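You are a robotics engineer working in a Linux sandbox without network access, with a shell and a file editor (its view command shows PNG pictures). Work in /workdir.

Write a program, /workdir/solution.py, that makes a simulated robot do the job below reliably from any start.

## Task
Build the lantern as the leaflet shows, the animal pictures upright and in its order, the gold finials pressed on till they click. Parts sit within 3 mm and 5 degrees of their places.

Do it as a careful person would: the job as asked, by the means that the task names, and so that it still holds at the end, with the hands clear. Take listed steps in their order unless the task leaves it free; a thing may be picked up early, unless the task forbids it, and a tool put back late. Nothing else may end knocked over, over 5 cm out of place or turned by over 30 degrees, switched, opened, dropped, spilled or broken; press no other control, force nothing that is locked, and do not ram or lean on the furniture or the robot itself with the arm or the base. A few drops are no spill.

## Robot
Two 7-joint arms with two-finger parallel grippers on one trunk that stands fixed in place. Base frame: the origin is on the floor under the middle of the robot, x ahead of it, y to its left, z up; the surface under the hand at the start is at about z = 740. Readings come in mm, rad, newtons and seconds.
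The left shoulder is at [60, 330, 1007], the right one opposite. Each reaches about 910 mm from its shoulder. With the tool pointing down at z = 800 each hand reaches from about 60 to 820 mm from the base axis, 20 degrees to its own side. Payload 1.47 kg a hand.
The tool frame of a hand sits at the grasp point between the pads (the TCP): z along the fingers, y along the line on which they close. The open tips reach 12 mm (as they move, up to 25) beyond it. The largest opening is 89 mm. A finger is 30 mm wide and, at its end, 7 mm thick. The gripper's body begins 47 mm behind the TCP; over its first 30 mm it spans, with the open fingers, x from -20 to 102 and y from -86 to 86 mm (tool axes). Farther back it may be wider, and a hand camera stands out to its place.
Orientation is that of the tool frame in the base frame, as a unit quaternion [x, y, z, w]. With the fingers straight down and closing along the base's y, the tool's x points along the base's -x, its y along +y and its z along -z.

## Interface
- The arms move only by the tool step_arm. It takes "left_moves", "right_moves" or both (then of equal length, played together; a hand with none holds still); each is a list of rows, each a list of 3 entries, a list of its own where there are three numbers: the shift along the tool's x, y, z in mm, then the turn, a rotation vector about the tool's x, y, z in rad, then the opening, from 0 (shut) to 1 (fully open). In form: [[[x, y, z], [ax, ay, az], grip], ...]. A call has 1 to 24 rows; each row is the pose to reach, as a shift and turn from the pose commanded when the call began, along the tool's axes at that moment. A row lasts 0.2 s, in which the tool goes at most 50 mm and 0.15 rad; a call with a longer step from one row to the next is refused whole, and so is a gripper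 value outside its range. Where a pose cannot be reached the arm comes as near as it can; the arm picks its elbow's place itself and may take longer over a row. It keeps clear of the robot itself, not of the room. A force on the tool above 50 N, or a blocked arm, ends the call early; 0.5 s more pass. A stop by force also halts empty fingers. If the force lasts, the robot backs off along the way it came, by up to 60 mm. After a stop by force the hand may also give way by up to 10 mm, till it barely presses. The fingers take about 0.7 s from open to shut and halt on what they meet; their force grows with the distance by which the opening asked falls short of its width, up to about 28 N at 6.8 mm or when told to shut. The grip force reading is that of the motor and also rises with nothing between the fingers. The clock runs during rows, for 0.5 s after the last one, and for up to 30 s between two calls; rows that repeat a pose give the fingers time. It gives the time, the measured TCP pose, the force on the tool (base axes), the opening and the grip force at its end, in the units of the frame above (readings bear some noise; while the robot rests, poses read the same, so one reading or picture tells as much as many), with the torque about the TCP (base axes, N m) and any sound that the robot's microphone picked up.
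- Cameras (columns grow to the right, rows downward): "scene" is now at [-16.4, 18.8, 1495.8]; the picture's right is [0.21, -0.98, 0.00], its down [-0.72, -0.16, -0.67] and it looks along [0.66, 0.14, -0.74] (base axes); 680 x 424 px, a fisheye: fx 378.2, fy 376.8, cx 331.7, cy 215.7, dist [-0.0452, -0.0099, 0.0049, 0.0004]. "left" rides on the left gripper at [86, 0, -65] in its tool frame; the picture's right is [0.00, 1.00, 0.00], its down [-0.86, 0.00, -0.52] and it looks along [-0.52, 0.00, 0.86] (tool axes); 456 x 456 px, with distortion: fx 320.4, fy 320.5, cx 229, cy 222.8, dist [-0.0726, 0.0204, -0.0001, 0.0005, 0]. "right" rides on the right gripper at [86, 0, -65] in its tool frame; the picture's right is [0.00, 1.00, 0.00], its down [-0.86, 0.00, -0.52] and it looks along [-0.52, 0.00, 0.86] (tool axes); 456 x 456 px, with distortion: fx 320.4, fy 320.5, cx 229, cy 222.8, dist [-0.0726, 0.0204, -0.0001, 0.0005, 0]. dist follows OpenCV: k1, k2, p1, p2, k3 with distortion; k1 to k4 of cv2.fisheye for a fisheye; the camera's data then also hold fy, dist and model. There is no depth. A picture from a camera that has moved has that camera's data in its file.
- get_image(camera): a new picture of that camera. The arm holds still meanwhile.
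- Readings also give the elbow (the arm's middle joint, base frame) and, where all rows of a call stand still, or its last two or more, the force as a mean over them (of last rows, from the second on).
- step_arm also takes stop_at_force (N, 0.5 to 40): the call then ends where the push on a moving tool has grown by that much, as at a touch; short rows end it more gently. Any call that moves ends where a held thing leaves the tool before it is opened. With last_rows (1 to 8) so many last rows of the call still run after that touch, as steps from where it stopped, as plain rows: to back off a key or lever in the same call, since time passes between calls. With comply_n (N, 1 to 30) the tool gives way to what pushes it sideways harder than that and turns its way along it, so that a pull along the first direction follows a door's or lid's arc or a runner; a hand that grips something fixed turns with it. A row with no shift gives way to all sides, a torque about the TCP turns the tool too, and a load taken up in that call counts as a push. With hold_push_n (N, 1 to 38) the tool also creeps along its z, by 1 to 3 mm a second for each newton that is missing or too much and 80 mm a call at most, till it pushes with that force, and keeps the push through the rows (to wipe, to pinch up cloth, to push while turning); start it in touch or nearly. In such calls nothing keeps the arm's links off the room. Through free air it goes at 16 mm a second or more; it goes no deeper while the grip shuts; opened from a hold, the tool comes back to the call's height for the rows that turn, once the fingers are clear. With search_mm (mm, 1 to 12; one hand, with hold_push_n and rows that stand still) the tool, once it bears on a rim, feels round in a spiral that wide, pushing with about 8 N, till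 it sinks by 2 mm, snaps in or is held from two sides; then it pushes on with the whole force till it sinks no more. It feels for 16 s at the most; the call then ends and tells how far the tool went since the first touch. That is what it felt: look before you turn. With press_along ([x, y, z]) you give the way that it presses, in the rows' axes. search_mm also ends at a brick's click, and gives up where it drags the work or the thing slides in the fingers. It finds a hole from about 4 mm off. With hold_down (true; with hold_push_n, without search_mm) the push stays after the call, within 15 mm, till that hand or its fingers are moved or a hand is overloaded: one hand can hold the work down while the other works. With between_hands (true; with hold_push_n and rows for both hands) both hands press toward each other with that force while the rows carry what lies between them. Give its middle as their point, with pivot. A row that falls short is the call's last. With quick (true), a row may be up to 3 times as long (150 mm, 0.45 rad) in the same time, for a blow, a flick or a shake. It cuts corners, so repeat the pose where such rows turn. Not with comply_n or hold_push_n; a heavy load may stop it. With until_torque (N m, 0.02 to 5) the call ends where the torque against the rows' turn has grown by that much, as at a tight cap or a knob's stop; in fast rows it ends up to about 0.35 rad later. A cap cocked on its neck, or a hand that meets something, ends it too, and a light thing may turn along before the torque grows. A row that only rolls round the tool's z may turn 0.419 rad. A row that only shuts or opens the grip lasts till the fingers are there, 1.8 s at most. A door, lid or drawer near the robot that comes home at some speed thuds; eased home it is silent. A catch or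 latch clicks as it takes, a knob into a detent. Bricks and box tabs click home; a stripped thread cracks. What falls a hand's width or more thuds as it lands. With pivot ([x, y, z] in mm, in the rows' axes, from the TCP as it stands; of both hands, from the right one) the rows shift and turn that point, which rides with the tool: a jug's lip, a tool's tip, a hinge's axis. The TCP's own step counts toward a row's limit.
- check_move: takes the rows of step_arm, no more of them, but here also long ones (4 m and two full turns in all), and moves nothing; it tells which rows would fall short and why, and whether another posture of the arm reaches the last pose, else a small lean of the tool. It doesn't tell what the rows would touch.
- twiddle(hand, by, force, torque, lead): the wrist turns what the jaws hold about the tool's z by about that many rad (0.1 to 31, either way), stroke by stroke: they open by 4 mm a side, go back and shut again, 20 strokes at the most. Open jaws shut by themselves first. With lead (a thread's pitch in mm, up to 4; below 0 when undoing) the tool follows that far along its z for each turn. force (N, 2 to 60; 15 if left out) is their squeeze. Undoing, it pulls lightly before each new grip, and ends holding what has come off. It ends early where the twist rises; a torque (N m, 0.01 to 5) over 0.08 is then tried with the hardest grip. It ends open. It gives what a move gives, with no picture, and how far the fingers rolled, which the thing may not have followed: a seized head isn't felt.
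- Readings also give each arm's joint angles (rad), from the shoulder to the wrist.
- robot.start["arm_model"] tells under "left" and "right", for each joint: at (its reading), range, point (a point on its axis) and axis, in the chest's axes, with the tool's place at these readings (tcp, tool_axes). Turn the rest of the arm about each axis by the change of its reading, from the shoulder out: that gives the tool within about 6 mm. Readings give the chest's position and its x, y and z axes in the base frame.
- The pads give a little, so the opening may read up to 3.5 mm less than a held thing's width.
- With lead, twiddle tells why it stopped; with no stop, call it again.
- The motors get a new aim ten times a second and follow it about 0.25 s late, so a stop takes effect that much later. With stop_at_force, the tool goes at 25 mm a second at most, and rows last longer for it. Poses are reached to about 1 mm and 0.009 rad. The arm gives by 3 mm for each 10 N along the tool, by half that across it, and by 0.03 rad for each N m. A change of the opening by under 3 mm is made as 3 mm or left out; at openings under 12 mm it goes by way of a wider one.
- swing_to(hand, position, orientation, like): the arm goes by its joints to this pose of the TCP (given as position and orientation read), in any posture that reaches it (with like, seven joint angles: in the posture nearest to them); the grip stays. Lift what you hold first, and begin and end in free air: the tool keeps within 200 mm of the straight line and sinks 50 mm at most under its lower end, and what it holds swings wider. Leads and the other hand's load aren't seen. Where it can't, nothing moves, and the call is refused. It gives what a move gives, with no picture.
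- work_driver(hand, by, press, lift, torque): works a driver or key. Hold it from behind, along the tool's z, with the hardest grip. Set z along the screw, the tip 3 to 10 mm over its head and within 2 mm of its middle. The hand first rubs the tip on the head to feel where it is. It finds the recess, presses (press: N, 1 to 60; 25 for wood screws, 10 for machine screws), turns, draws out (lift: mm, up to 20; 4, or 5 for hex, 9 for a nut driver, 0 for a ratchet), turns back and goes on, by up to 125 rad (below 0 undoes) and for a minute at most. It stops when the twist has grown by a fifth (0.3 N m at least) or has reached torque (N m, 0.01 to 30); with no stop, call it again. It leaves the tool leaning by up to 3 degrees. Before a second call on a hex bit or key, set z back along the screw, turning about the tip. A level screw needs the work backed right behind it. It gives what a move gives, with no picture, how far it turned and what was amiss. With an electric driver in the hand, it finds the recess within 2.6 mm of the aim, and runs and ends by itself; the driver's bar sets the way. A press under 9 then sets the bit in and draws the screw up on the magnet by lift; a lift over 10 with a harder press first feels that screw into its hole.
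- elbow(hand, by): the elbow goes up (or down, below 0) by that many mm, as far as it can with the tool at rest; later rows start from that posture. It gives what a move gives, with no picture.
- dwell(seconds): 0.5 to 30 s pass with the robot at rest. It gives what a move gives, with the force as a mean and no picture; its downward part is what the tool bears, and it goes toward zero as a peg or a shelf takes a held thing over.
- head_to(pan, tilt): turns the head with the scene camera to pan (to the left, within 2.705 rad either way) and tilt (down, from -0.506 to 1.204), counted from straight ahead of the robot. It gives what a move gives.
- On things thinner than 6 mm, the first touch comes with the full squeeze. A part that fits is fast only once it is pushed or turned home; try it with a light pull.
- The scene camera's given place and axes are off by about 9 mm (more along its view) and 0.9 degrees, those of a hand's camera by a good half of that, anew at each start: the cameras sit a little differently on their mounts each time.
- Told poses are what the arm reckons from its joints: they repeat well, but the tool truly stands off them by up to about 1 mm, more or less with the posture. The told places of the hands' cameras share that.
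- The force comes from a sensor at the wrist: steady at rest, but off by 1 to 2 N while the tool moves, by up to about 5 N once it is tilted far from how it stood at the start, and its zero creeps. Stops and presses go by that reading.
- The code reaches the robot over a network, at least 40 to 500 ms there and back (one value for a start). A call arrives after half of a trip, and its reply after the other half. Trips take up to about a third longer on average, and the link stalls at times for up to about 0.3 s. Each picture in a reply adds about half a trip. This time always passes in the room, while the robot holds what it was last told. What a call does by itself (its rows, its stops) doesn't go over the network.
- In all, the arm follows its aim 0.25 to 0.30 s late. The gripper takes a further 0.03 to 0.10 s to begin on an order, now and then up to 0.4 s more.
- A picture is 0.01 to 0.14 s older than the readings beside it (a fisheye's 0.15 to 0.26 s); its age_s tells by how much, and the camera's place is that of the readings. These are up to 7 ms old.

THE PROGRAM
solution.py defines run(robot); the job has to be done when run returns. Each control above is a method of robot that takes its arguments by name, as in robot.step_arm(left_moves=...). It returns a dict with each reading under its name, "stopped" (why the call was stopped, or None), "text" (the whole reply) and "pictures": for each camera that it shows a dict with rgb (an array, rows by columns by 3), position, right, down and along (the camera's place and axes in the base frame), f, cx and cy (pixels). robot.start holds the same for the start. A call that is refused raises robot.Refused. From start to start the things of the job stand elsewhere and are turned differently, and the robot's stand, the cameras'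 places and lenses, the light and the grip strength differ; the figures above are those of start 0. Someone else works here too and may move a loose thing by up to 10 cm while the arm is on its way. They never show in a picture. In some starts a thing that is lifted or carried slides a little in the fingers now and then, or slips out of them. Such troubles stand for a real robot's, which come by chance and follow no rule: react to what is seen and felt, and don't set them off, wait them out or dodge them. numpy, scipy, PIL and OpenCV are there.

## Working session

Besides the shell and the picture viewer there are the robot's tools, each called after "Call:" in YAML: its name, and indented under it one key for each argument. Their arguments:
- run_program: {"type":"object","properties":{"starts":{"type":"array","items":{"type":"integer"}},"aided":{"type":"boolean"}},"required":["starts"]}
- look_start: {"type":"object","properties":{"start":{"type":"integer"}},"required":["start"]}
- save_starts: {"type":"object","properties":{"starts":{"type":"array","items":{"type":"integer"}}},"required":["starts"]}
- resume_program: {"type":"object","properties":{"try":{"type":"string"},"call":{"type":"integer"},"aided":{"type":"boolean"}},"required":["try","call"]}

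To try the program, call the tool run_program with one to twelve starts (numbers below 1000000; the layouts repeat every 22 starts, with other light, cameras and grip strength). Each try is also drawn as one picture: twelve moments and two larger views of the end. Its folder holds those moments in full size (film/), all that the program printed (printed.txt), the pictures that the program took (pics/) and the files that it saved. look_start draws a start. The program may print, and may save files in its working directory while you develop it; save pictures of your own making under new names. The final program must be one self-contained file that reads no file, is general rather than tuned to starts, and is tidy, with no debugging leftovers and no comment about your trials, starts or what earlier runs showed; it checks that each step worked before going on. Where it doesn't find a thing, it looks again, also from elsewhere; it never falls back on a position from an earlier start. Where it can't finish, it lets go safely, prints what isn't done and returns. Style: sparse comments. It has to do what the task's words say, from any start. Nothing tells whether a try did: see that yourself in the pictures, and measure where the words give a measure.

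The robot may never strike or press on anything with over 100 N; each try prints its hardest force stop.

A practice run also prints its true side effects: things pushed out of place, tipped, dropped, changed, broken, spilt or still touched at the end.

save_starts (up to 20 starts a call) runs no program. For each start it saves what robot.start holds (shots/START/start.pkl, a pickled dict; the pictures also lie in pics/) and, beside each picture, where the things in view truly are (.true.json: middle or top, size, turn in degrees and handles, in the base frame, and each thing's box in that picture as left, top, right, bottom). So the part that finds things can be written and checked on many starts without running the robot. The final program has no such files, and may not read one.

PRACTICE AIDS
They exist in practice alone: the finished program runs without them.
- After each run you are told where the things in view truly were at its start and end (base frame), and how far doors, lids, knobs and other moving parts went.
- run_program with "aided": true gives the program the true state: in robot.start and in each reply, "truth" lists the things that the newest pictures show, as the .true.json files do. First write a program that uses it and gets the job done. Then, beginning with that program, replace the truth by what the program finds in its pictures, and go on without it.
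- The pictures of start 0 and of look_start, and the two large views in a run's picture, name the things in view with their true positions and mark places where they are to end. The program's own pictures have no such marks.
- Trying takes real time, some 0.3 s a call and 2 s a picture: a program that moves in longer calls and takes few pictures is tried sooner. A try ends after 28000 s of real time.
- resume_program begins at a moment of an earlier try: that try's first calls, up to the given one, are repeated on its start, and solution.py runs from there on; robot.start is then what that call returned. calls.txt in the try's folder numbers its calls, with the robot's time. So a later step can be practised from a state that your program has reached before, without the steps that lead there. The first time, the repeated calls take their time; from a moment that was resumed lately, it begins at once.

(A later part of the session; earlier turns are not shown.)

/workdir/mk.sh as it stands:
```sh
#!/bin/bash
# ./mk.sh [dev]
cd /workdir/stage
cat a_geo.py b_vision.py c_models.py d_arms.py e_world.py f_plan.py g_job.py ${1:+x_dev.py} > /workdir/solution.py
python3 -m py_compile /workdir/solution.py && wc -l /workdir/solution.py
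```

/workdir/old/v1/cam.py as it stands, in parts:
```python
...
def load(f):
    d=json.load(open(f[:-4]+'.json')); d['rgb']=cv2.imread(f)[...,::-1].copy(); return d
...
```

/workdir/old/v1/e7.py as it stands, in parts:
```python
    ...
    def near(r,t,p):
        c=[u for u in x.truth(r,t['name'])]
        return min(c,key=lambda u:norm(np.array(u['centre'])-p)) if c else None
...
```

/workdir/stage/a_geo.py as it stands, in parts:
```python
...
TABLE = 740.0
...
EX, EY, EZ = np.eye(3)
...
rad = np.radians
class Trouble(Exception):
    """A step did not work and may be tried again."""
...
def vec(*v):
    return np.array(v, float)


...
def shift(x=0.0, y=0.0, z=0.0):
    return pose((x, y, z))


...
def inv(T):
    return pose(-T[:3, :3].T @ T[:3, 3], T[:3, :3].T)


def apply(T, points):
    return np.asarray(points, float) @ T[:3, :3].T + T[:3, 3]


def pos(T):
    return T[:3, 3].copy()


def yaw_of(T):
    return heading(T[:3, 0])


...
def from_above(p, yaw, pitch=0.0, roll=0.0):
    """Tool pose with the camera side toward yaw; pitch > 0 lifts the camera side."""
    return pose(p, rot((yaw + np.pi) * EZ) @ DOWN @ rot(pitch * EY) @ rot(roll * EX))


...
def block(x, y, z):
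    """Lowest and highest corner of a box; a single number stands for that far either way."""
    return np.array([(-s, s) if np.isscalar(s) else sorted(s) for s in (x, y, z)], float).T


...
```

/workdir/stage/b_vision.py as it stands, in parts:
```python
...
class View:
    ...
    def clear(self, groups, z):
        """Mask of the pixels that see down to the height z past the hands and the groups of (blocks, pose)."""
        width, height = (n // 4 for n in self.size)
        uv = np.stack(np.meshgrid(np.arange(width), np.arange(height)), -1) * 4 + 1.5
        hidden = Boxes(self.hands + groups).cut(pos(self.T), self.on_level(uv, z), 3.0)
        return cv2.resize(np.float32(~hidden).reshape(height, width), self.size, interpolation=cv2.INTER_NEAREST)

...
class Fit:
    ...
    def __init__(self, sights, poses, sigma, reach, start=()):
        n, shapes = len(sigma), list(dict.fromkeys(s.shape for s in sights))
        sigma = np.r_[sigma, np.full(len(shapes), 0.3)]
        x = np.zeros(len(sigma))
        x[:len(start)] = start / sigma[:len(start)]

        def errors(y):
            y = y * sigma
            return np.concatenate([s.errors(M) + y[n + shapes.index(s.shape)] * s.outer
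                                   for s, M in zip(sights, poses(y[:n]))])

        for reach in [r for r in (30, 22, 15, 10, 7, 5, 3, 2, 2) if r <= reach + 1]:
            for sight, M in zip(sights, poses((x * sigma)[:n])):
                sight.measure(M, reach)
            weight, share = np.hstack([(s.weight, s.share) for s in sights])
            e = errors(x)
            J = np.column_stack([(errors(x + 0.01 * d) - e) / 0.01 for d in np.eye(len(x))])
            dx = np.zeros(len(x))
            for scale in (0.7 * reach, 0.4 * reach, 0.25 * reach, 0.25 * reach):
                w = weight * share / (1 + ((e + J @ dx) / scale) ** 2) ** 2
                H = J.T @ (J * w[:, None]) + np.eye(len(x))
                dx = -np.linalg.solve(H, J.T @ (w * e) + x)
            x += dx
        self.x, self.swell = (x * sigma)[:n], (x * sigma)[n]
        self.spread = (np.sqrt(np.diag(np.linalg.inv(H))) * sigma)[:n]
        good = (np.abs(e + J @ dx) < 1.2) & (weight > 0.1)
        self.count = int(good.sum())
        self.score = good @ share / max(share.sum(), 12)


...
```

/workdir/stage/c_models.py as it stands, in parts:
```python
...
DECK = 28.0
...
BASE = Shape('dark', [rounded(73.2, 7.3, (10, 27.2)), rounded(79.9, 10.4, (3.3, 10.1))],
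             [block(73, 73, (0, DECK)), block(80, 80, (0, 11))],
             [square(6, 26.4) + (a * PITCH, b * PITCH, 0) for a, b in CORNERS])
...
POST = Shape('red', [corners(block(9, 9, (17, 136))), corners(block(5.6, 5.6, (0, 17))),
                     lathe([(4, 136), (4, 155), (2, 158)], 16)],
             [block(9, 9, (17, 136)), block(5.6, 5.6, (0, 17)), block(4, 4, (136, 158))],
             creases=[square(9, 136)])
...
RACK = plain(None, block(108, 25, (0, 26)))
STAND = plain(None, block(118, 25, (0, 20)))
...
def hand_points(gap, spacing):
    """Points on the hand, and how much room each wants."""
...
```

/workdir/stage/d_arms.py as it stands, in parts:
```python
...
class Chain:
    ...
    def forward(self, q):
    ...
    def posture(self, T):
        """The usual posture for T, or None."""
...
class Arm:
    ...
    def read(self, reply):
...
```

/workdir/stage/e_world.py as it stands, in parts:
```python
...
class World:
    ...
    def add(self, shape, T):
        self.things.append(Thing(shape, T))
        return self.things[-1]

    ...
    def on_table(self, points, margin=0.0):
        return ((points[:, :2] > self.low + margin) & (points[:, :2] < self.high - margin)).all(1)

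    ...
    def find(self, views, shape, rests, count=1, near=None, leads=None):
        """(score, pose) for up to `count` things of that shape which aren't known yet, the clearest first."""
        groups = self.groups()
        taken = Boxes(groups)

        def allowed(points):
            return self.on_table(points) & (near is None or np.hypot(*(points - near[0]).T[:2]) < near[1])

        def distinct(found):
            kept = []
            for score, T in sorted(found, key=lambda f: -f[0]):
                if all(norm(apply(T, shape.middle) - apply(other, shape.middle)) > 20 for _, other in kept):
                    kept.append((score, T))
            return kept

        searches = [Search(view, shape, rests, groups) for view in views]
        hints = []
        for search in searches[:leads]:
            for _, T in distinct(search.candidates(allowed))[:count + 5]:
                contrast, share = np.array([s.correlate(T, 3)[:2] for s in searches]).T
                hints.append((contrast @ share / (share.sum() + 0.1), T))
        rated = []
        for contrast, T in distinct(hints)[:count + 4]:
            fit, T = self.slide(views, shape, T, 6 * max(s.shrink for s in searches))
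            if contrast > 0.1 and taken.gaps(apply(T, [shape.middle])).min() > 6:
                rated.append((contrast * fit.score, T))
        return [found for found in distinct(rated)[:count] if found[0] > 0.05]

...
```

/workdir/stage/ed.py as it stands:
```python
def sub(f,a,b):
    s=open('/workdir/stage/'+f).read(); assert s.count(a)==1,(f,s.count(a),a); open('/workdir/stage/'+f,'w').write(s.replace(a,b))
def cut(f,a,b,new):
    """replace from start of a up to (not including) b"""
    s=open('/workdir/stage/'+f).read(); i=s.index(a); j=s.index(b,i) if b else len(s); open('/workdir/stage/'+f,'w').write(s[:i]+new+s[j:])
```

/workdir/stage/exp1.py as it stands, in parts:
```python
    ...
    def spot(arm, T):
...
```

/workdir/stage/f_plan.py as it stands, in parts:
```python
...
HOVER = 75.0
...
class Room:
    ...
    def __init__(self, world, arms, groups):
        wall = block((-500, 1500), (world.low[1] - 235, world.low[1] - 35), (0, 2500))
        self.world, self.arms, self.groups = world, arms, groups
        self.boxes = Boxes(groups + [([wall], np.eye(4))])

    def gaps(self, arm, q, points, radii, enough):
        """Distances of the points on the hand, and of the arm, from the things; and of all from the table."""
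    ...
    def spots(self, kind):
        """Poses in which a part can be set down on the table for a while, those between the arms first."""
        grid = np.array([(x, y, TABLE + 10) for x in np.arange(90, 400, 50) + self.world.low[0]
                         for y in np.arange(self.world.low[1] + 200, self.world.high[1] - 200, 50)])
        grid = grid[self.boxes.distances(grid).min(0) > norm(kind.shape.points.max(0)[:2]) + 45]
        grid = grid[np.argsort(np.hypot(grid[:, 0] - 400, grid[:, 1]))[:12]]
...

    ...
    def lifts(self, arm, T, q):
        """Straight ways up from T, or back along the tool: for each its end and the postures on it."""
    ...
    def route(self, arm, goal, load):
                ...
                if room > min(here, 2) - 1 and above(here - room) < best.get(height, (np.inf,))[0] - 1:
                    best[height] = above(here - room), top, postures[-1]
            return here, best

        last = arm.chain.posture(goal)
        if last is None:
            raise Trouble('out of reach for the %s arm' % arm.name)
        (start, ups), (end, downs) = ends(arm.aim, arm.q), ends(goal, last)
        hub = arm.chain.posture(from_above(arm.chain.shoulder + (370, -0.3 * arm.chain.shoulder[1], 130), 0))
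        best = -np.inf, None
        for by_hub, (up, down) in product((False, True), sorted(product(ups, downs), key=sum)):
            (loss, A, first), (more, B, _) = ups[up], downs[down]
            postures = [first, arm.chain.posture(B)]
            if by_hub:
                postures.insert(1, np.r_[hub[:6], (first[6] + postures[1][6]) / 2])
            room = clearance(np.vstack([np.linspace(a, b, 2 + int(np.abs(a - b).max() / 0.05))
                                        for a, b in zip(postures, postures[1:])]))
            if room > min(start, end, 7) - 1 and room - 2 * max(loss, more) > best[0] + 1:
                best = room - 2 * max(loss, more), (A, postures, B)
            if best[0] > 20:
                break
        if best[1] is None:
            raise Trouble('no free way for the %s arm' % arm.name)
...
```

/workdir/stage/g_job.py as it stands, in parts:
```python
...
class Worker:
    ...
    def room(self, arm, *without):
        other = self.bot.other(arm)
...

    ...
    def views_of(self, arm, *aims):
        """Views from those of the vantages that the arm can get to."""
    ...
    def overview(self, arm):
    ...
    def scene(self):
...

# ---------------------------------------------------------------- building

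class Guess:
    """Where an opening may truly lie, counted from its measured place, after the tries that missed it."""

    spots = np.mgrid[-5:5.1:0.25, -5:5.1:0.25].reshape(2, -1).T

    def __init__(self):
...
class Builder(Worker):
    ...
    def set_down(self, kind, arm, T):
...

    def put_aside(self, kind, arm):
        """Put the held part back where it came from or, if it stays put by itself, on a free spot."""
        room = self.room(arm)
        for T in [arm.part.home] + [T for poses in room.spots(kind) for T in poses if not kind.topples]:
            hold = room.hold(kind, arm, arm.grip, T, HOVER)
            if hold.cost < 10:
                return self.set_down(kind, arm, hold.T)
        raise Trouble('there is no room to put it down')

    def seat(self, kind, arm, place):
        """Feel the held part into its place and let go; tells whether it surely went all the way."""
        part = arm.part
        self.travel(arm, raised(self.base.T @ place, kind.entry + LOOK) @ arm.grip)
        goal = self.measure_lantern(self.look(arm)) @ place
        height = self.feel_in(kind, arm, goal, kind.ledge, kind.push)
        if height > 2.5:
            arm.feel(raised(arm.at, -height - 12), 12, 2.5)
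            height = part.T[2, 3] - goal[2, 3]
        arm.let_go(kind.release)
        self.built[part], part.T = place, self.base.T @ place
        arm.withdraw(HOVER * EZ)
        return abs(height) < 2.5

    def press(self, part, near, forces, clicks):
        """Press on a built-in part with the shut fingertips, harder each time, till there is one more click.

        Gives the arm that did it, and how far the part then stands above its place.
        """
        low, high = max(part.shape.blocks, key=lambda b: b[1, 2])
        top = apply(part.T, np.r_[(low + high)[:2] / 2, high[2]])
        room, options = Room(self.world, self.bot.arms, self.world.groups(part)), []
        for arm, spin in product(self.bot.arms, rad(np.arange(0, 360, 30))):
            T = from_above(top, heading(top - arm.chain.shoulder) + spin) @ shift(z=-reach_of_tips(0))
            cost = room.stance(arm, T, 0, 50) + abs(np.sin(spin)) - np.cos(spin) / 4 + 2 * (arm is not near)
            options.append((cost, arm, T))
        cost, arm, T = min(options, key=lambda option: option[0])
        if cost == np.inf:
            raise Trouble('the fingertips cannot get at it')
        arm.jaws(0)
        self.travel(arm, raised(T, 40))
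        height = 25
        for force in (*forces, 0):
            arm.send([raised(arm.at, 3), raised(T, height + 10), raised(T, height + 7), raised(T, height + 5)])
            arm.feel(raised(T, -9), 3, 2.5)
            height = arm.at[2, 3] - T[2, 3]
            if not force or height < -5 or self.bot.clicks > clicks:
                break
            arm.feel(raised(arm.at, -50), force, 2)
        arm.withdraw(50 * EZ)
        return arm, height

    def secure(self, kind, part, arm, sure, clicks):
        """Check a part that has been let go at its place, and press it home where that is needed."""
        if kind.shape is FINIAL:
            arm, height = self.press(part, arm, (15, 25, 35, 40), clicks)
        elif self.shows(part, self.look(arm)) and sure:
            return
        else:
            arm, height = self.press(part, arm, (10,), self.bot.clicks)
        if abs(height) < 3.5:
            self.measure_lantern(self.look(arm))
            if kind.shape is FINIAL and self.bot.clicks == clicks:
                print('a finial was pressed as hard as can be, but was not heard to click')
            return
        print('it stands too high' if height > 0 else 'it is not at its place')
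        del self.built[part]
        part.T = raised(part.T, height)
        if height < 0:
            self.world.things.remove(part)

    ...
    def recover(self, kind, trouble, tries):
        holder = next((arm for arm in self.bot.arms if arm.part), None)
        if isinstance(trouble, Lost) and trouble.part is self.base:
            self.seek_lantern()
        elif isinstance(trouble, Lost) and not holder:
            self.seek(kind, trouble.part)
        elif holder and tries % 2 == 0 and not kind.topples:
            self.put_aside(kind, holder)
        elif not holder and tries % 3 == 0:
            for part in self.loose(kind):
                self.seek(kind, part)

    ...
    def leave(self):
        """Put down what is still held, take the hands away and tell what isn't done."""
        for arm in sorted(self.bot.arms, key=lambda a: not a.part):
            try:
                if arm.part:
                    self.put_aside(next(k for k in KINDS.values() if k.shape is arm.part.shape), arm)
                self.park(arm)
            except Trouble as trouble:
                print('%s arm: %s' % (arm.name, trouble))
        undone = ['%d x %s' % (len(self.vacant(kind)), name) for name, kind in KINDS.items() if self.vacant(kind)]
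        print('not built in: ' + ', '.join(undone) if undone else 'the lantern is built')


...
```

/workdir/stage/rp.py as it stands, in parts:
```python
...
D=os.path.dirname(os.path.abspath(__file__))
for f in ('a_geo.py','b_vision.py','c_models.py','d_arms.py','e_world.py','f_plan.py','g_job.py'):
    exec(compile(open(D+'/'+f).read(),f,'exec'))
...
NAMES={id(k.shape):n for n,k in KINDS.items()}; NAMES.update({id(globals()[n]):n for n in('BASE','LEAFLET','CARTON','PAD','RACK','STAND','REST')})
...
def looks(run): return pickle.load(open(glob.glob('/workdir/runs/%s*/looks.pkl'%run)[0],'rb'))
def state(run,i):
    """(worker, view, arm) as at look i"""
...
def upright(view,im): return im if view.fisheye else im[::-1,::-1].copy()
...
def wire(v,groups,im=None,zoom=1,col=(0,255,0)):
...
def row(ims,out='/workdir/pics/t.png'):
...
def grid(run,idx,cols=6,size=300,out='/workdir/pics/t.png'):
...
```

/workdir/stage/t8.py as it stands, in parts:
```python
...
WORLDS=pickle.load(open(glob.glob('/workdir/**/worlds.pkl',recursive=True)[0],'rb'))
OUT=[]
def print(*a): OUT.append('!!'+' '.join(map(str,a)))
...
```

View /workdir/runs/032_start1036/film.png

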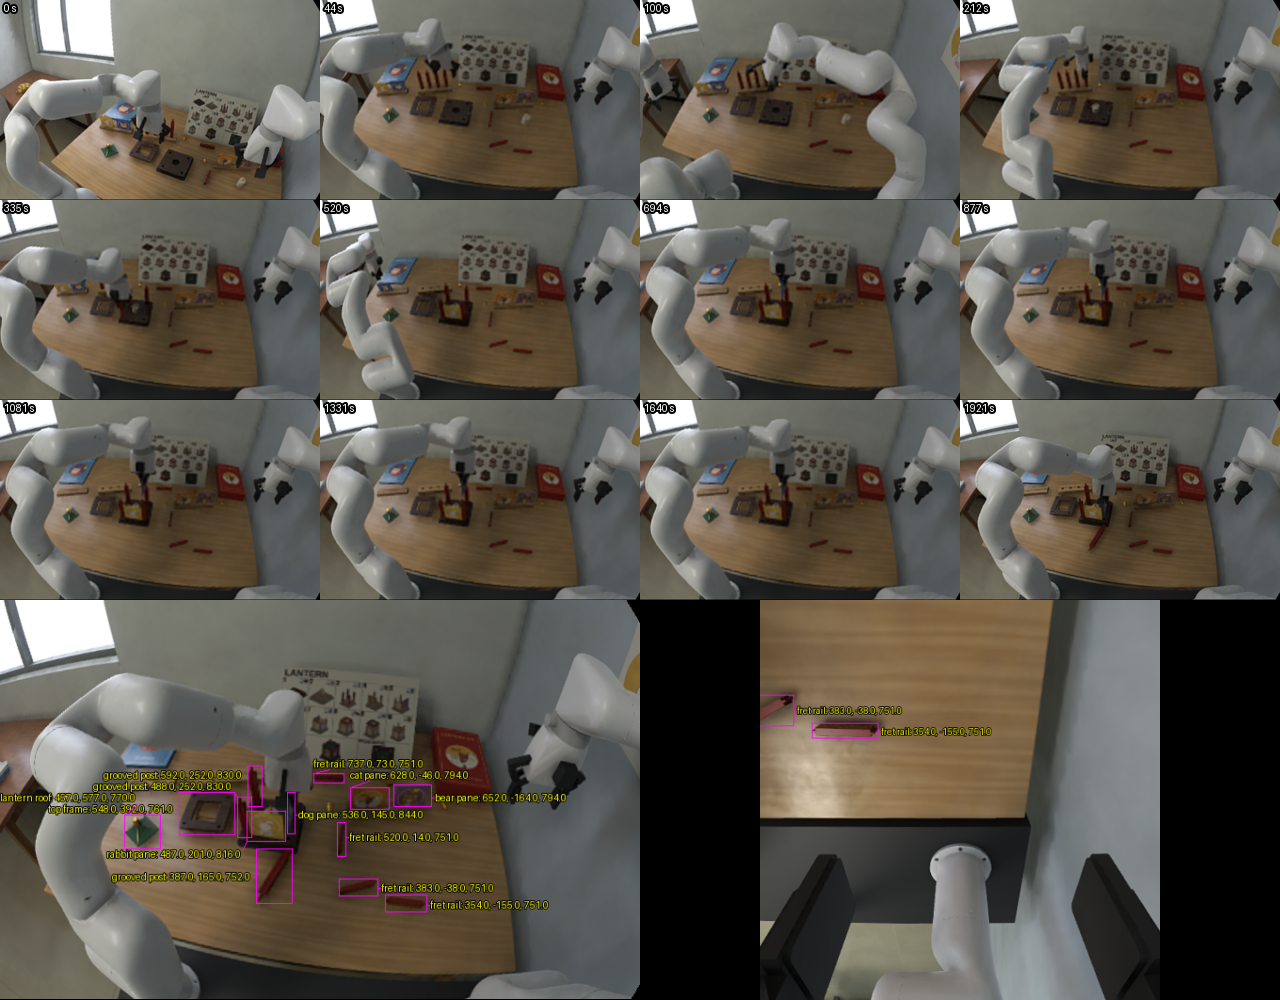

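```bash
cd /workdir; head -64 runs/032_start1082/log.txt | cut -c1-200; cd stage; cat > t11.py <<'EOF'
from rp import *
w,v,a=state('032_start1082',11)
w.unexplored=[([block(2000,2000,(0,170))],shift(z=TABLE))]
print(w.world.low,w.world.high,[ (NAMES[id(t.shape)],pos(t.T)) for t in w.world.things])
print(a.q,pos(a.at))
r=w.room(a); pts,rad_=hand_points(89,20)
T,j,_=a.chain.forward(a.q); print(j)
print(r.gaps(a,a.q,pts,rad_,60))
for top,ps in r.lifts(a,a.aim,a.q): print(pos(top),[round(r.gaps(a,q,pts,rad_,60)[0].min(),1) for q in ps])
hub=a.chain.posture(from_above(a.chain.shoulder+(370,-0.3*a.chain.shoulder[1],130),0))
print(hub,[round(r.gaps(a,q,pts,rad_,60)[0].min(),1) for q in np.linspace(a.q,hub,12)])
grid('032_start1082',[0,1,11],3,420)
EOF
python3 t11.py
```

```text
 look 0 scene call 3
 table [ 180. -420.] [1000.  848.]
   4 swing l 0  t4 [ 409.4  457.2 1048.5] F [ 0.   0.5 -0.1] g 88.7  
   5 swing l 0  t6 [ 328.2  516.7 1089. ] F [-0.2  0.4  0. ] g 88.7  
   6 swing l 0  t8 [ 260.   539.7 1099.8] F [0.3 0.1 0. ] g 88.7  
   7 step_ r 2  t10 [ 447.  -120.5 1097.7] F [ 0.1 -0.2 -0.2] g 88.7  
   8 swing r 0  t14 [ 400.  -330.6 1299.9] F [-0.2 -0.3 -0.2] g 88.7  
   9 step_ r 5  t16 [ 399.5 -330.1 1099.6] F [ 0.2 -0.2  0.4] g 88.7  
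 look 1 scene call 11
 table [ 180. -420.] [1004.  852.]
   12 step_ l 1  t18 [ 260.1  539.8 1099.8] F [0.3 0.  0. ] g 88.7  
   13 swing l 0  t20 [ 363.8  637.6 1089.5] F [-0.9  0.6  0.2] g 88.7  
 look 2 left call 15
   16 swing l 0  t24 [ 615.5  618.6 1090.1] F [-0.7  0.6 -0.1] g 88.7  
 look 3 left call 18
   19 swing l 0  t27 [ 652.4  309.2 1090.4] F [ 0.   0.2 -0.4] g 88.7  
 look 4 left call 21
   22 swing l 0  t31 [ 491.4  294.2 1130. ] F [-0.6  0.5 -0.5] g 88.7  
   23 swing l 0  t32 [ 352.2  290.6 1091. ] F [-0.7  0.6 -1.1] g 88.7  
 look 5 left call 25
 find BASE [('0.61', 534, 209)]
   26 swing l 0  t36 [ 457.3  272.  1078.9] F [-0.3  0.4 -0.3] g 88.7  
   27 swing l 0  t38 [571.1 248.  988.1] F [-0.4  0.5 -0.3] g 88.7  
 look 6 left call 29
   30 swing l 0  t42 [594.5 255.8 988.7] F [-0.4  0.3 -0.2] g 88.7  
 look 7 left call 32
   33 swing l 0  t45 [529.8 197.6 988.3] F [-0.3  0.3  0.4] g 88.7  
 look 8 left call 35
   36 swing l 0  t52 [467.5 170.4 987.8] F [ 0.4 -0.2 -0.1] g 88.7  
 look 9 left call 38
   39 swing l 0  t56 [492.8 184.8 988.1] F [ 0.4 -0.1 -0.5] g 88.7  
 look 10 left call 41
 FIT slide BASE 0.64 1391 moved [ 3.4 -8.7  0. ] deg [0.  0.  0.2] swell 0.05 
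 CAL left 0.99 2316 [-0.5  1.1 -8.6] [0.28, 0.39, -0.04] spread [0.12, 0.14, 0.12] [0.04, 0.04, 0.04] base [538.9 199.1] z 0.16 yaw 0.09 swell -0.02
   42 step_ r 1  t59 [ 399.7 -330.  1099.8] F [ 0.2  0.  -0.1] g 88.7  
   43 swing l 0  t61 [ 429.9  414.7 1053.1] F [ 0.1 -0.3  0. ] g 88.7  
   44 swing l 0  t63 [ 259.4  540.  1100.8] F [ 0.   0.1 -0.2] g 88.7  
   45 swing r 0  t66 [ 339.3 -209.8 1078.6] F [ 0.3 -0.5  0. ] g 88.7  
 look 11 right call 47
!! skipped a view: no free way for the right arm
!! skipped a view: no free way for the right arm
!! skipped a view: no free way for the right arm
!! skipped a view: no free way for the right arm
!! skipped a view: no free way for the right arm
!! skipped a view: no free way for the right arm
Traceback (most recent call last):
  File "solution.py", line 1793, in _
    try: return orig(s, arm, views)
                ~~~~^^^^^^^^^^^^^^^
  File "solution.py", line 1304, in calibrate
    B = self.world.slide(views, BASE, self.base.T, 22, [self.base])[1]
        ~~~~~~~~~~~~~~~~^^^^^^^^^^^^^^^^^^^^^^^^^^^^^^^^^^^^^^^^^^^
  File "solution.py", line 952, in slide
    return self.fit(views, shape, [T], pose(apply(T, shape.middle)), (10, 10, 0, 0, 0, 0.2), reach, without)
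           ~~~~~~~~^^^^^^^^^^^^^^^^^^^^^^^^^^^^^^^^^^^^^^^^^^^^^^^^^^^^^^^^^^^^^^^^^^^^^^^^^^^^^^^^^^^^^^^^^
  File "solution.py", line 1727, in <lambda>
    setattr(cls, name, lambda *a, **k: f(orig, *a, **k))
                                       ~^^^^^^^^^^^^^^^
  File "solution.py", line 1769, in _
    f, T = orig(s, views, shape, starts, *a, **k)
           ~~~~^^^^^^^^^^^^^^^^^^^^^^^^^^^^^^^^^^
  File "solution.py", line 946, in fit
    fit = Fit(sights, lambda x: [inv(v.T) @ moved(x) for v in views], sigma, reach)
  File "solution.py", line 1779, in __init__
[ 180. -420.] [1004.  852.] [('BASE', array([538.9, 199.1, 740. ]))]
[-0.1 -0.8 -0.   2.6  0.7  1.3 -1.8] [ 339.2 -209.9 1078.5]
[[  60.  -330.2 1007. ]
 [  60.  -330.2 1007. ]
 [-157.3 -315.8 1203. ]
 [-122.3 -318.4 1242. ]
 [ 227.  -342.8 1269.4]
 [ 227.  -342.8 1269.4]
 [ 316.2 -300.1 1195.9]]
(array([60. , 60. , 60. , 14.6, 60. ]), np.float64(311.85063948258835))
[ 339.2 -209.9 1078.5] [np.float64(14.6)]
[ 339.2 -209.9 1138.5] [np.float64(14.6), np.float64(14.7), np.float64(14.8), np.float64(14.8)]
[ 322.7 -217.  1138.5] [np.float64(14.6), np.float64(15.4), np.float64(16.4), np.float64(17.6), np.float64(18.9)]
[ 306.1 -224.1 1138.5] [np.float64(14.6), np.float64(16.0), np.float64(18.0), np.float64(20.3), np.float64(22.9)]
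[ 334.1 -230.2 1138.5] [np.float64(14.6), np.float64(15.4), np.float64(16.8), np.float64(18.5), np.float64(19.5)]
[ 339.2 -209.9 1208.5] [np.float64(14.6), np.float64(14.7), np.float64(14.8), np.float64(14.9), np.float64(15.0), np.float64(15.0), np.float64(15.0), np.float64(14.9)]
[ 303.4 -225.3 1208.5] [np.float64(14.6), np.float64(15.4), np.float64(16.6), np.float64(17.9), np.float64(19.2), np.float64(20.5), np.float64(20.9), np.float64(17.7)]
[ 267.6 -240.8 1208.5] [np.float64(14.6), np.float64(16.1), np.float64(18.2), np.float64(20.6), np.float64(21.9), np.float64(17.2), np.float64(12.6), np.float64(8.0), np.float64(3.5)]
[ 328.1 -253.9 1208.5] [np.float64(14.6), np.float64(15.4), np.float64(17.0), np.float64(18.9), np.float64(14.2), np.float64(7.5), np.float64(0.9), np.float64(-5.7)]
[ 339.2 -209.9 1278.5] [np.float64(14.6), np.float64(14.7), np.float64(14.8), np.float64(14.8), np.float64(14.8), np.float64(14.8), np.float64(14.7), np.float64(14.4), np.float64(14.1), np.float64(13.7), np.float64(13.2)]
[ 284.1 -233.6 1278.5] [np.float64(14.6), np.float64(15.4), np.float64(16.6), np.float64(17.9), np.float64(19.2), np.float64(20.5), np.float64(21.4), np.float64(18.2), np.float64(15.0), np.float64(11.8), np.float64(8.6), np.float64(5.4)]
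[ 229.  -257.4 1278.5] [np.float64(14.6), np.float64(16.1), np.float64(18.2), np.float64(20.7), np.float64(21.4), np.float64(16.6), np.float64(11.9), np.float64(7.2), np.float64(2.5), np.float64(-2.1), np.float64(-6.7), np.float64(-11.3), np.float64(-16.0)]
[ 322.1 -277.6 1278.5] [np.float64(14.6), np.float64(15.4), np.float64(17.0), np.float64(18.8), np.float64(14.7), np.float64(8.2), np.float64(1.7), np.float64(-4.7), np.float64(-11.1), np.float64(-17.5), np.float64(-23.9), np.float64(-30.3)]
[ 0.3 -0.3 -0.   1.9  0.   1.6  0.3] [np.float64(14.6), np.float64(8.8), np.float64(3.6), np.float64(-0.8), np.float64(-4.4), np.float64(-7.2), np.float64(-9.2), np.float64(-10.4), np.float64(-10.6), np.float64(-10.0), np.float64(-8.5), np.float64(-6.2)]
```

```bash
cd /workdir; for f in runs/02[3-9]*/log.txt runs/03*/log.txt; do n=$(grep -c "^PLAN" $f); echo "== $f plans $n"; awk '/^PLAN/{p=$0} /held thing left/{print "   " substr(p,1,70); print "   " substr($0,1,150); g=1} /!! .*(astray|missed|met some)/{print "   " substr(p,1,60), $0; g=1} /^ find/{if(g){print "      " substr($0,1,100); g=0}}' $f; done 2>/dev/null | head -120
```

```text
== runs/023_start0/log.txt plans 11
== runs/023_start101/log.txt plans 12
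== runs/023_start103/log.txt plans 17
   PLAN rail [ 789. -173.] -> [643. 100.] ['r2:5.5', 'r2:0.0']  !! rail: the fingers met something on their way down
   PLAN rail [ 789. -174.] -> [643. 100.] ['r2:5.4', 'r2:0.0']  !! rail: the fingers met something on their way down
== runs/024_start103/log.txt plans 0
== runs/025_start103/log.txt plans 0
== runs/026_start0/log.txt plans 0
== runs/027_start0/log.txt plans 22
== runs/027_start101/log.txt plans 23
== runs/027_start103/log.txt plans 26
   PLAN candle [ 651. -290.] -> [591. 100.] ['r0:0.0', 'r0:0.2' !! candle: it went astray
       find candle [('0.73', 639, -192)]
   PLAN finial [381.   3.] -> [539. 152.] ['l5:0.8', 'l5:1.2'] 9s call 58
      590 swing l 0  t1116 [351.6   3.4 841.8] F [-0.8  0.6  1.2] g 0.0 stopped (left hand): the held thing left the tool; the commanded pose is now the 
   PLAN finial [381.   3.] -> [539. 152.] ['l5:0.8', 'l5:1.2']  !! finial: it went astray
       find finial []
   PLAN finial [702.  -7.] -> [644. 152.] ['r9:1.5', 'r9:0.0', 'l5:0.0', 
      814 step_ l 4  t1537 [346.3   2.5 971.8] F [-1.   0.8  1.1] g 0.0 stopped in row 4 (left hand): the held thing left the tool; the commanded pose is
   PLAN finial [702.  -7.] -> [644. 152.] ['r9:1.5', 'r9:0.0',  !! finial: it went astray
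   PLAN finial [702.  -7.] -> [644. 152.] ['r9:1.5', 'r9:0.0',  !! not finished: it went astray
== runs/029_start0/log.txt plans 5
== runs/029_start103/log.txt plans 22
   PLAN finial [579. 261.] -> [642. 153.] ['l0:0.0', 'l0:0.0',  !! finial: the fingers missed it
   PLAN finial [579. 260.] -> [642. 153.] ['l1:0.0', 'l1:0.0',  !! finial: it went astray
       find finial [('0.63', 646, 222)]
   PLAN finial [ 610. -351.] -> [642. 153.] ['r0:0.0', 'r0:0.0', 'l5:0.0'
      410 swing r 0  t810 [500.2 -96.5 828.5] F [-2.9  4.  -0.6] g 0.0 stopped (right hand): the held thing left the tool; the commanded pose is now the 
   PLAN finial [ 610. -351.] -> [642. 153.] ['r0:0.0', 'r0:0.0' !! finial: it went astray
       find finial [('0.57', 476, -88)]
== runs/029_start9/log.txt plans 17
   PLAN cat [368.   0.] -> [642. 150.] ['l0:0.0', 'l0:0.0'] 0s  !! cat: it went astray
       find cat [('0.06', 429, 51)]
   PLAN cat [386.  93.] -> [642. 150.] ['l0:0.0', 'l0:0.0'] 0s  !! cat: it went astray
       find cat [('0.08', 418, 51)]
   PLAN cat [385.  93.] -> [642. 150.] ['l0:0.0', 'l0:0.0'] 0s  !! cat: it went astray
       find cat [('0.07', 390, 96)]
   PLAN cat [385.  93.] -> [642. 150.] ['l0:0.0', 'l0:0.0'] 0s  !! cat: it went astray
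       find cat [('0.07', 388, 96)]
   PLAN cat [385.  93.] -> [642. 150.] ['l0:0.0', 'l0:0.0'] 0s  !! cat: it went astray
       find cat [('0.07', 389, 96)]
   PLAN cat [385.  93.] -> [642. 150.] ['l0:0.0', 'l0:0.0'] 0s  !! cat: it went astray
       find cat [('0.08', 418, 50)]
   PLAN cat [386.  94.] -> [642. 150.] ['l0:0.0', 'l0:0.0'] 0s  !! cat: it went astray
       find cat [('0.08', 418, 51)]
   PLAN cat [385.  94.] -> [642. 150.] ['l0:0.0', 'l0:0.0'] 0s  !! cat: it went astray
   PLAN cat [385.  94.] -> [642. 150.] ['l0:0.0', 'l0:0.0'] 0s  !! giving up: it went astray
== runs/031_start0/log.txt plans 22
   PLAN roof [396. 674.] -> [539. 201.] ['l0:0.0', 'l0:0.0'] 0s !! roof: the fingers missed it
   PLAN roof [396. 674.] -> [539. 201.] ['l1:0.5', 'l1:0.0'] 0s !! roof: it went astray
       find roof [('0.60', 414, 764)]
== runs/031_start101/log.txt plans 19
== runs/031_start11/log.txt plans 23
   PLAN finial [ 814. -134.] -> [643.  98.] ['r3:0.6', 'r3:0.0' !! finial: the fingers missed it
   PLAN finial [ 813. -133.] -> [538. 202.] ['r8:1.2', 'r8:0.0' !! finial: it went astray
       find finial [('0.44', 829, -207)]
== runs/031_start9/log.txt plans 22
== runs/032_start1013/log.txt plans 21
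   PLAN rail [463. -51.] -> [489.  99.] ['l0:0.0', 'l0:0.0'] 1s !! rail: the fingers missed it
   PLAN rail [464. -51.] -> [489.  99.] ['r0:0.0', 'r0:0.0'] 1s !! rail: it went astray
       find rail [('0.33', 372, -90)]
== runs/032_start1036/log.txt plans 19
   PLAN dog [646. 597.] -> [540. 149.] ['l0:0.0', 'l0:0.0'] 0s call 240 r
      252 step_ l 8  t501 [650.3 598.5 906.8] F [-0.4  0.3  0.1] g 0.0 stopped in row 8 (left hand): the held thing left the tool; the commanded pose is 
   PLAN dog [646. 597.] -> [540. 149.] ['l0:0.0', 'l0:0.0'] 0s  !! dog: it went astray
       find dog [('0.30', 621, 692)]
== runs/032_start1059/log.txt plans 20
== runs/032_start1082/log.txt plans 0
```

```bash
cd /workdir/stage; python3 - <<'EOF'
from rp import *
grid('032_start1036',[41,42,43,44,45,46],3,400)
EOF
```

```text
(no output)
```

View /workdir/pics/t.png

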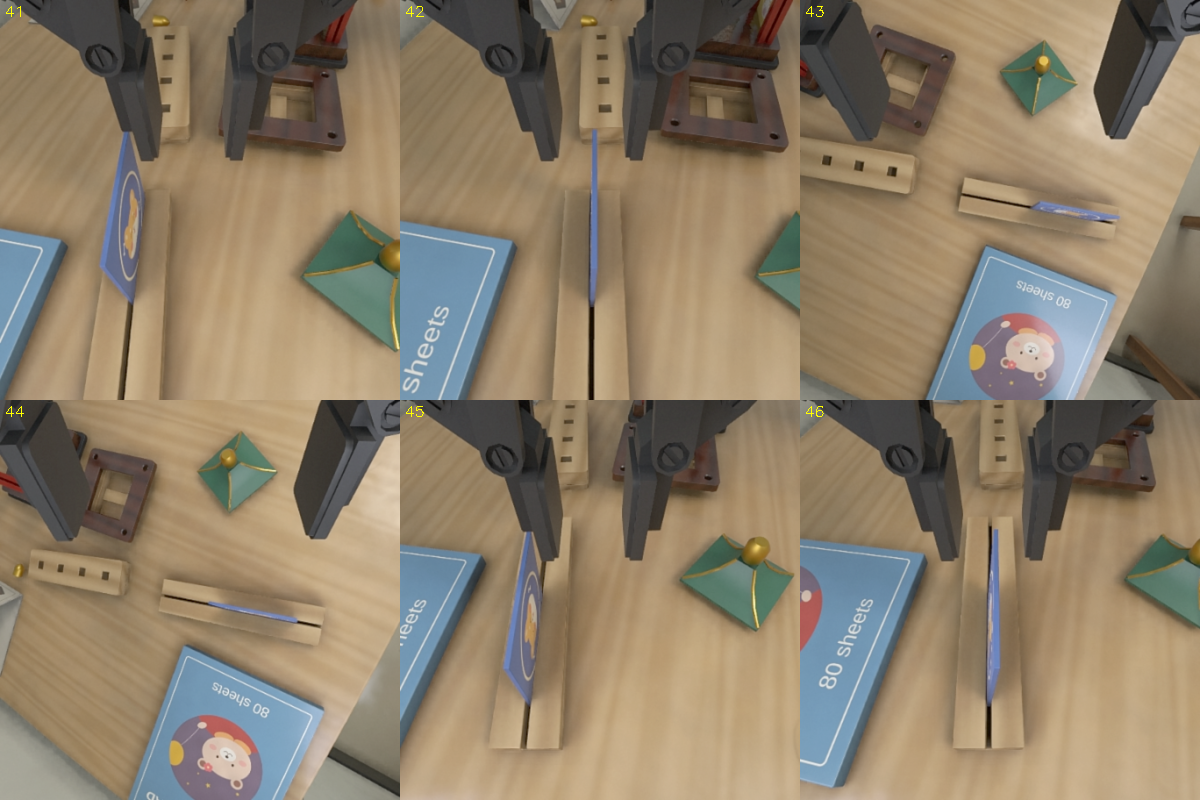

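```bash
cd /workdir/stage; mkdir -p ../old/v3; cp [a-g]_*.py x_dev.py ../old/v3/; cat > /tmp/e1.py <<'EOF'
from ed import *
sub('f_plan.py',"""        wall = block((-500, 1500), (world.low[1] - 235, world.low[1] - 35), (0, 2500))
""","""        # A wall runs past the table's right edge, and past the elbow where that stands over its shoulder.
        side = min(world.low[1] - 35, arms[1].chain.shoulder[1] - 135)
        wall = block((-500, 1500), (side - 200, side), (0, 2500))
""")
sub('b_vision.py',"""        n, shapes = len(sigma), list(""","""        if not sights:
            raise Trouble('there is no view of it')
        n, shapes = len(sigma), list(""")
sub('e_world.py',"""        def allowed(points):
            return self.on_table(points) & (near is None or np.hypot(*(points - near[0]).T[:2]) < near[1])
""","""        def allowed(points):
            free = self.on_table(points)
            for base in (t for t in self.things if t.shape is BASE):
                free &= np.abs(apply(inv(base.T), points)[:, :2]).max(1) > 78
            return free & (near is None or np.hypot(*(points - near[0]).T[:2]) < near[1])
""")
sub('e_world.py',"if contrast > 0.1 and taken.gaps(apply(T, [shape.middle])).min() > 6:",
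"middle = apply(T, [shape.middle])\n            if contrast > 0.1 and allowed(middle)[0] and taken.gaps(middle).min() > 6:")
sub('g_job.py',"if not force or height < -5 or self.bot.clicks > clicks:","if not force or height < MISSING or self.bot.clicks > clicks:")
sub('g_job.py',"        if abs(height) < 3.5:\n            self.measure_lantern","        if MISSING < height < 3.5:\n            self.measure_lantern")
sub('g_job.py',"""# ---------------------------------------------------------------- building

class Guess""","""# ---------------------------------------------------------------- building

# A thin edge or a point gets a few mm in between the shut fingertips; if they sink lower than this, nothing is there.
MISSING = -6.5


class Guess""")
cut('g_job.py',"    def put_aside(self, kind, arm):","    def seat(self, kind, arm, place):",'''    def put_aside(self, kind, arm, or_on_table):
        """Put the held part back where it came from, or else on a free spot."""
        room = self.room(arm)
        for poses in [[arm.part.home]] + (room.spots(kind)[:4] if or_on_table else []):
            hold = min((room.hold(kind, arm, arm.grip, T, HOVER) for T in poses), key=lambda h: h.cost)
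            try:
                if hold.cost < 10:
                    return self.set_down(kind, arm, hold.T)
            except Lost:
                raise
            except Trouble as trouble:
                print('putting it down:', trouble)
        raise Trouble('there is no place to put it down')

''')
sub('g_job.py',"""        elif holder and tries % 2 == 0 and not kind.topples:
            self.put_aside(kind, holder)
""","""        elif holder and tries % 2 == 0 and kind.shape is not POST:
            self.put_aside(kind, holder, not kind.topples)
""")
sub('g_job.py',"if k.shape is arm.part.shape), arm)","if k.shape is arm.part.shape), arm, True)")
EOF
PYTHONPATH=. python3 /tmp/e1.py; cat ed.py; grep -n "def put_aside" -A18 g_job.py; python3 - <<'EOF'
from rp import *
w,v,a=state('032_start1036',44)
for n,T,p in looks('032_start1036')[44]['things']:
    if n in('STAND',): print(n,pos(T),np.degrees(yaw_of(T)))
im=wire(v,[(t.shape.blocks,t.T) for t in w.world.things if t.shape in (STAND,RACK)])
row([upright(v,im)])
EOF
```

```text
def sub(f,a,b):
    s=open('/workdir/stage/'+f).read(); assert s.count(a)==1,(f,s.count(a),a); open('/workdir/stage/'+f,'w').write(s.replace(a,b))
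def cut(f,a,b,new):
    """replace from start of a up to (not including) b"""
    s=open('/workdir/stage/'+f).read(); i=s.index(a); j=s.index(b,i) if b else len(s); open('/workdir/stage/'+f,'w').write(s[:i]+new+s[j:])
347:    def put_aside(self, kind, arm, or_on_table):
348-        """Put the held part back where it came from, or else on a free spot."""
349-        room = self.room(arm)
350-        for poses in [[arm.part.home]] + (room.spots(kind)[:4] if or_on_table else []):
351-            hold = min((room.hold(kind, arm, arm.grip, T, HOVER) for T in poses), key=lambda h: h.cost)
352-            try:
353-                if hold.cost < 10:
354-                    return self.set_down(kind, arm, hold.T)
355-            except Lost:
356-                raise
357-            except Trouble as trouble:
358-                print('putting it down:', trouble)
359-        raise Trouble('there is no place to put it down')
360-
361-    def seat(self, kind, arm, place):
362-        """Feel the held part into its place and let go; tells whether it surely went all the way."""
363-        part = arm.part
364-        self.travel(arm, raised(self.base.T @ place, kind.entry + LOOK) @ arm.grip)
365-        goal = self.measure_lantern(self.look(arm)) @ place
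STAND [631.1 655.3 740. ] -75.51173587886404
STAND [ 637.  -106.3  740. ] -77.81618276285131
```

View /workdir/pics/t.png

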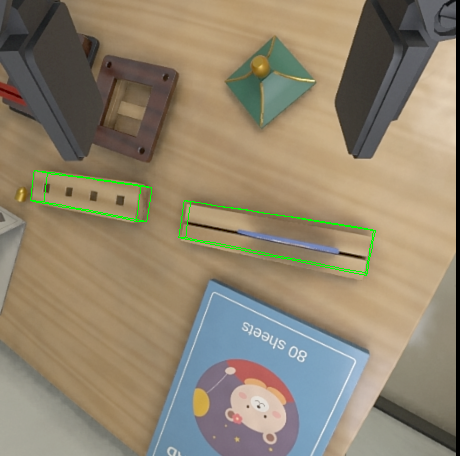

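```bash
cd /workdir/stage; cat t8.py | head -50; grep -h "^ table" ../runs/0[23]*/log.txt | sort | uniq | tr '\n' ';'
```

```text
exec(open('/workdir/stage/rp.py').read())
import time,builtins
WORLDS=pickle.load(open(glob.glob('/workdir/**/worlds.pkl',recursive=True)[0],'rb'))
OUT=[]
def print(*a): OUT.append('!!'+' '.join(map(str,a)))
def setq(a,q):
    a.q=q; 
    if a.part: a.part.T=a.at@inv(a.grip)
def send(a,poses,**o):
    q=a.q
    for T in poses:
        q=a.chain.solve(T,q)
        if q is None or abs(q[6])>3.12: raise Trouble('FAKE unreachable %s'%pos(T))
    a.at=a.aim=poses[-1]; setq(a,q); a.gap=a.opening or a.bot.w
def swing(a,T,q): a.at=a.aim=T; setq(a,q)
Arm.send=send; Arm.swing=swing
Worker.look=lambda s,arm=None:None
Worker.locate=lambda s,k,p,v:p.T
Worker.measure_lantern=lambda s,v:s.base.T
Worker.shows=lambda s,p,v:True
Worker.seek=lambda s,k,p:None
def lower(s,arm,goal,h,f): arm.move(goal@arm.grip); return 0
Builder.lower=lower
_feel=Arm.feel
def feel(a,goal,force,step):
    if force==3: a.move(raised(goal,9)); a.bot.clicks+=1; return True
    return _feel(a,goal,force,step)
Arm.feel=feel
_plan=plan
def plan(world,arms,kind,parts,places):
    arms[0].bot.w=kind.width
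    part,h=_plan(world,arms,kind,parts,places)
    d=['%s%d:%.0f'%(x.arm.name[0],([g[1] is x.grip for g in kind.grips]+[True]).index(True),x.cost+y.cost) for x,y in zip(h[::2],h[1::2])]
    if len(d)>1 or h[0].cost+h[1].cost>4.5: OUT.append(NAMES[id(kind.shape)][:3]+' '+'>'.join(d))
    return part,h
def one(i):
    t0=time.time(); OUT.clear(); s=Builder(FakeRobot()); lo,hi,th=WORLDS[i]; s.world.low,s.world.high=lo,hi
    for n,T in th: s.world.add(SHAPES[n],T)
    s.base=s.world.things[0]; s.built={s.base:np.eye(4)}; s.unexplored=[]; s.survey=lambda:None
    try: s.build()
    except Trouble as t: print('FAIL',t)
    s.leave()
    o=[x for k,x in enumerate(OUT) if (k==0 or x!=OUT[k-1]) and 'is built' not in x]
    return '%d (%d,%d) %.0fs '%(i,*pos(s.base.T)[:2],time.time()-t0)+'|'.join(o)[:420]
if __name__=='__main__':
    from multiprocessing import Pool
    cv2.setNumThreads(1)
    for o in Pool(2).imap(one,[int(a) for a in sys.argv[1:]] or range(22)): builtins.print(o,flush=True)
 table [ 164. -536.] [1000.  744.]; table [ 164. -536.] [780. 744.]; table [ 168. -448.] [992. 816.]; table [ 176. -432.] [1048.  876.]; table [ 176. -432.] [812. 876.]; table [ 176. -548.] [1032.  744.]; table [ 176. -548.] [832. 744.]; table [ 180. -420.] [1000.  848.]; table [ 180. -420.] [1004.  852.]; table [ 180. -432.] [1048.  876.]; table [ 180. -436.] [1028.  844.]; table [ 228. -492.] [1080.  804.]; table [ 228. -492.] [860. 804.]; table [ 228. -500.] [1080.  780.]; table [ 228. -500.] [1080.  788.]; table [ 236. -548.] [1064.8  752. ]; table [ 236. -548.] [1088.  752.];
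```

```bash
cd /workdir/stage; cat > t12.py <<'EOF'
exec(open('/workdir/stage/t8.py').read().split("def one(i)")[0])
def one(arg):
    i,dx,dy=arg; OUT.clear()
    class R: start=pickle.load(open('/workdir/shots/%d/start.pkl'%i,'rb'))
    s=Builder(R()); lo,hi,th=WORLDS[i]; B=th[0][1]; b=pos(B)[:2]
    s.world.low,s.world.high=b+(-355+dx,-650+dy),b+(470+dx,650+dy)
    s.bot.w=0; n=[]
    try:
        s.scene()
        for arm in s.bot.arms:
            own=s.overview(arm); s.base=s.base or s.world.add(BASE,B)
            middle, ring = pos(B) + DECK * EZ, rad(vec(0, 72, 144, -144, -72))
            v=s.views_of(arm, *[(middle + 45 * vec(np.sin(a), np.cos(a), 0), 320, rad(20), a, spin) for a, spin in zip(ring, rad(vec(0, 70, 130, -130, -70)))])
            n+=[len(own),len(v)]
        s.scene()
    except Trouble as t: print('FAIL',t)
    return '%s (%d,%d) %s %s'%(arg,*b,n,'|'.join(OUT)[:150])
if __name__=='__main__':
    from multiprocessing import Pool
    cv2.setNumThreads(1)
    seen={}
    for i in range(22): seen.setdefault(tuple(np.round(pos(WORLDS[i][2][0][1])[:2]/50)),i)
    args=[(i,dx,dy) for i in seen.values() for dx,dy in ((-30,40),(30,40),(-30,-20),(30,-20),(0,20))]
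    bad=0
    for o in Pool(2).imap(one,args):
        if '[4, 5, 2, 5]' not in o: builtins.print(o,flush=True); bad+=1
    builtins.print(len(args),bad)
EOF
timeout 560 python3 t12.py
```

```text
(0, -30, 40) (539,198) [4, 5, 1, 0] !!skipped a view: no free way for the right arm|!!skipped a view: no free way for the right arm|!!skipped a view: no free way for the right arm|!!skip
30 1
```

```bash
cd /workdir/stage; cat > /tmp/e2.py <<'EOF'
from ed import *
sub('f_plan.py',"""        hub = arm.chain.posture(from_above(arm.chain.shoulder + (370, -0.3 * arm.chain.shoulder[1], 130), 0))
""","""        hubs = [arm.chain.posture(from_above(arm.chain.shoulder + (ahead, -inward * arm.chain.shoulder[1], 130), 0))
                for ahead, inward in ((370, 0.3), (470, 0))]
""")
sub('f_plan.py',"for by_hub, (up, down) in product((False, True), sorted(","for hub, (up, down) in product([None] + hubs, sorted(")
sub('f_plan.py',"            if by_hub:\n","            if hub is not None:\n")
EOF
PYTHONPATH=. python3 /tmp/e2.py; timeout 560 python3 t12.py
```

```text
30 0
```

```bash
cd /workdir/stage; timeout 575 python3 t8.py 4 5 6 7 8 9 10 12 13; cd ..; ./mk.sh dev
```

```text
4 (539,200) 92s bea r9:2>l2:1|fin l0:0>l5:2
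5 (540,49) 86s fin r0:0>l5:2|fin l0:0>r5:2
6 (540,150) 93s cat r5:6|bea r5:6|fin l0:0>l5:2|fin l0:0>r2:4|fin l6:1>l5:2
7 (539,149) 83s bea r5:6|fin l0:0>l5:2|fin l1:0>r2:4|fin r9:1>l5:2|fin r4:10>l5:2
8 (540,149) 94s fin l4:1>l5:2|fin r9:2>l5:2|fin l0:6>l5:2
9 (590,149) 80s cat l9:2>r9:0>l2:1|bea r9:6>l2:1|fin r5:5|fin r0:0>l2:4|fin l9:1>l5:2
10 (540,199) 82s cat l4:5|bea r9:4>l2:1|fin r2:6|fin l0:0>l5:2|fin l6:1>l5:2
12 (539,150) 74s fin r0:0>r2:4|fin r4:1>l5:2
13 (540,199) 90s bea r9:2>l2:1|fin l5:6|fin r1:0>r2:4|fin l0:0>l5:2
1847 /workdir/solution.py
```

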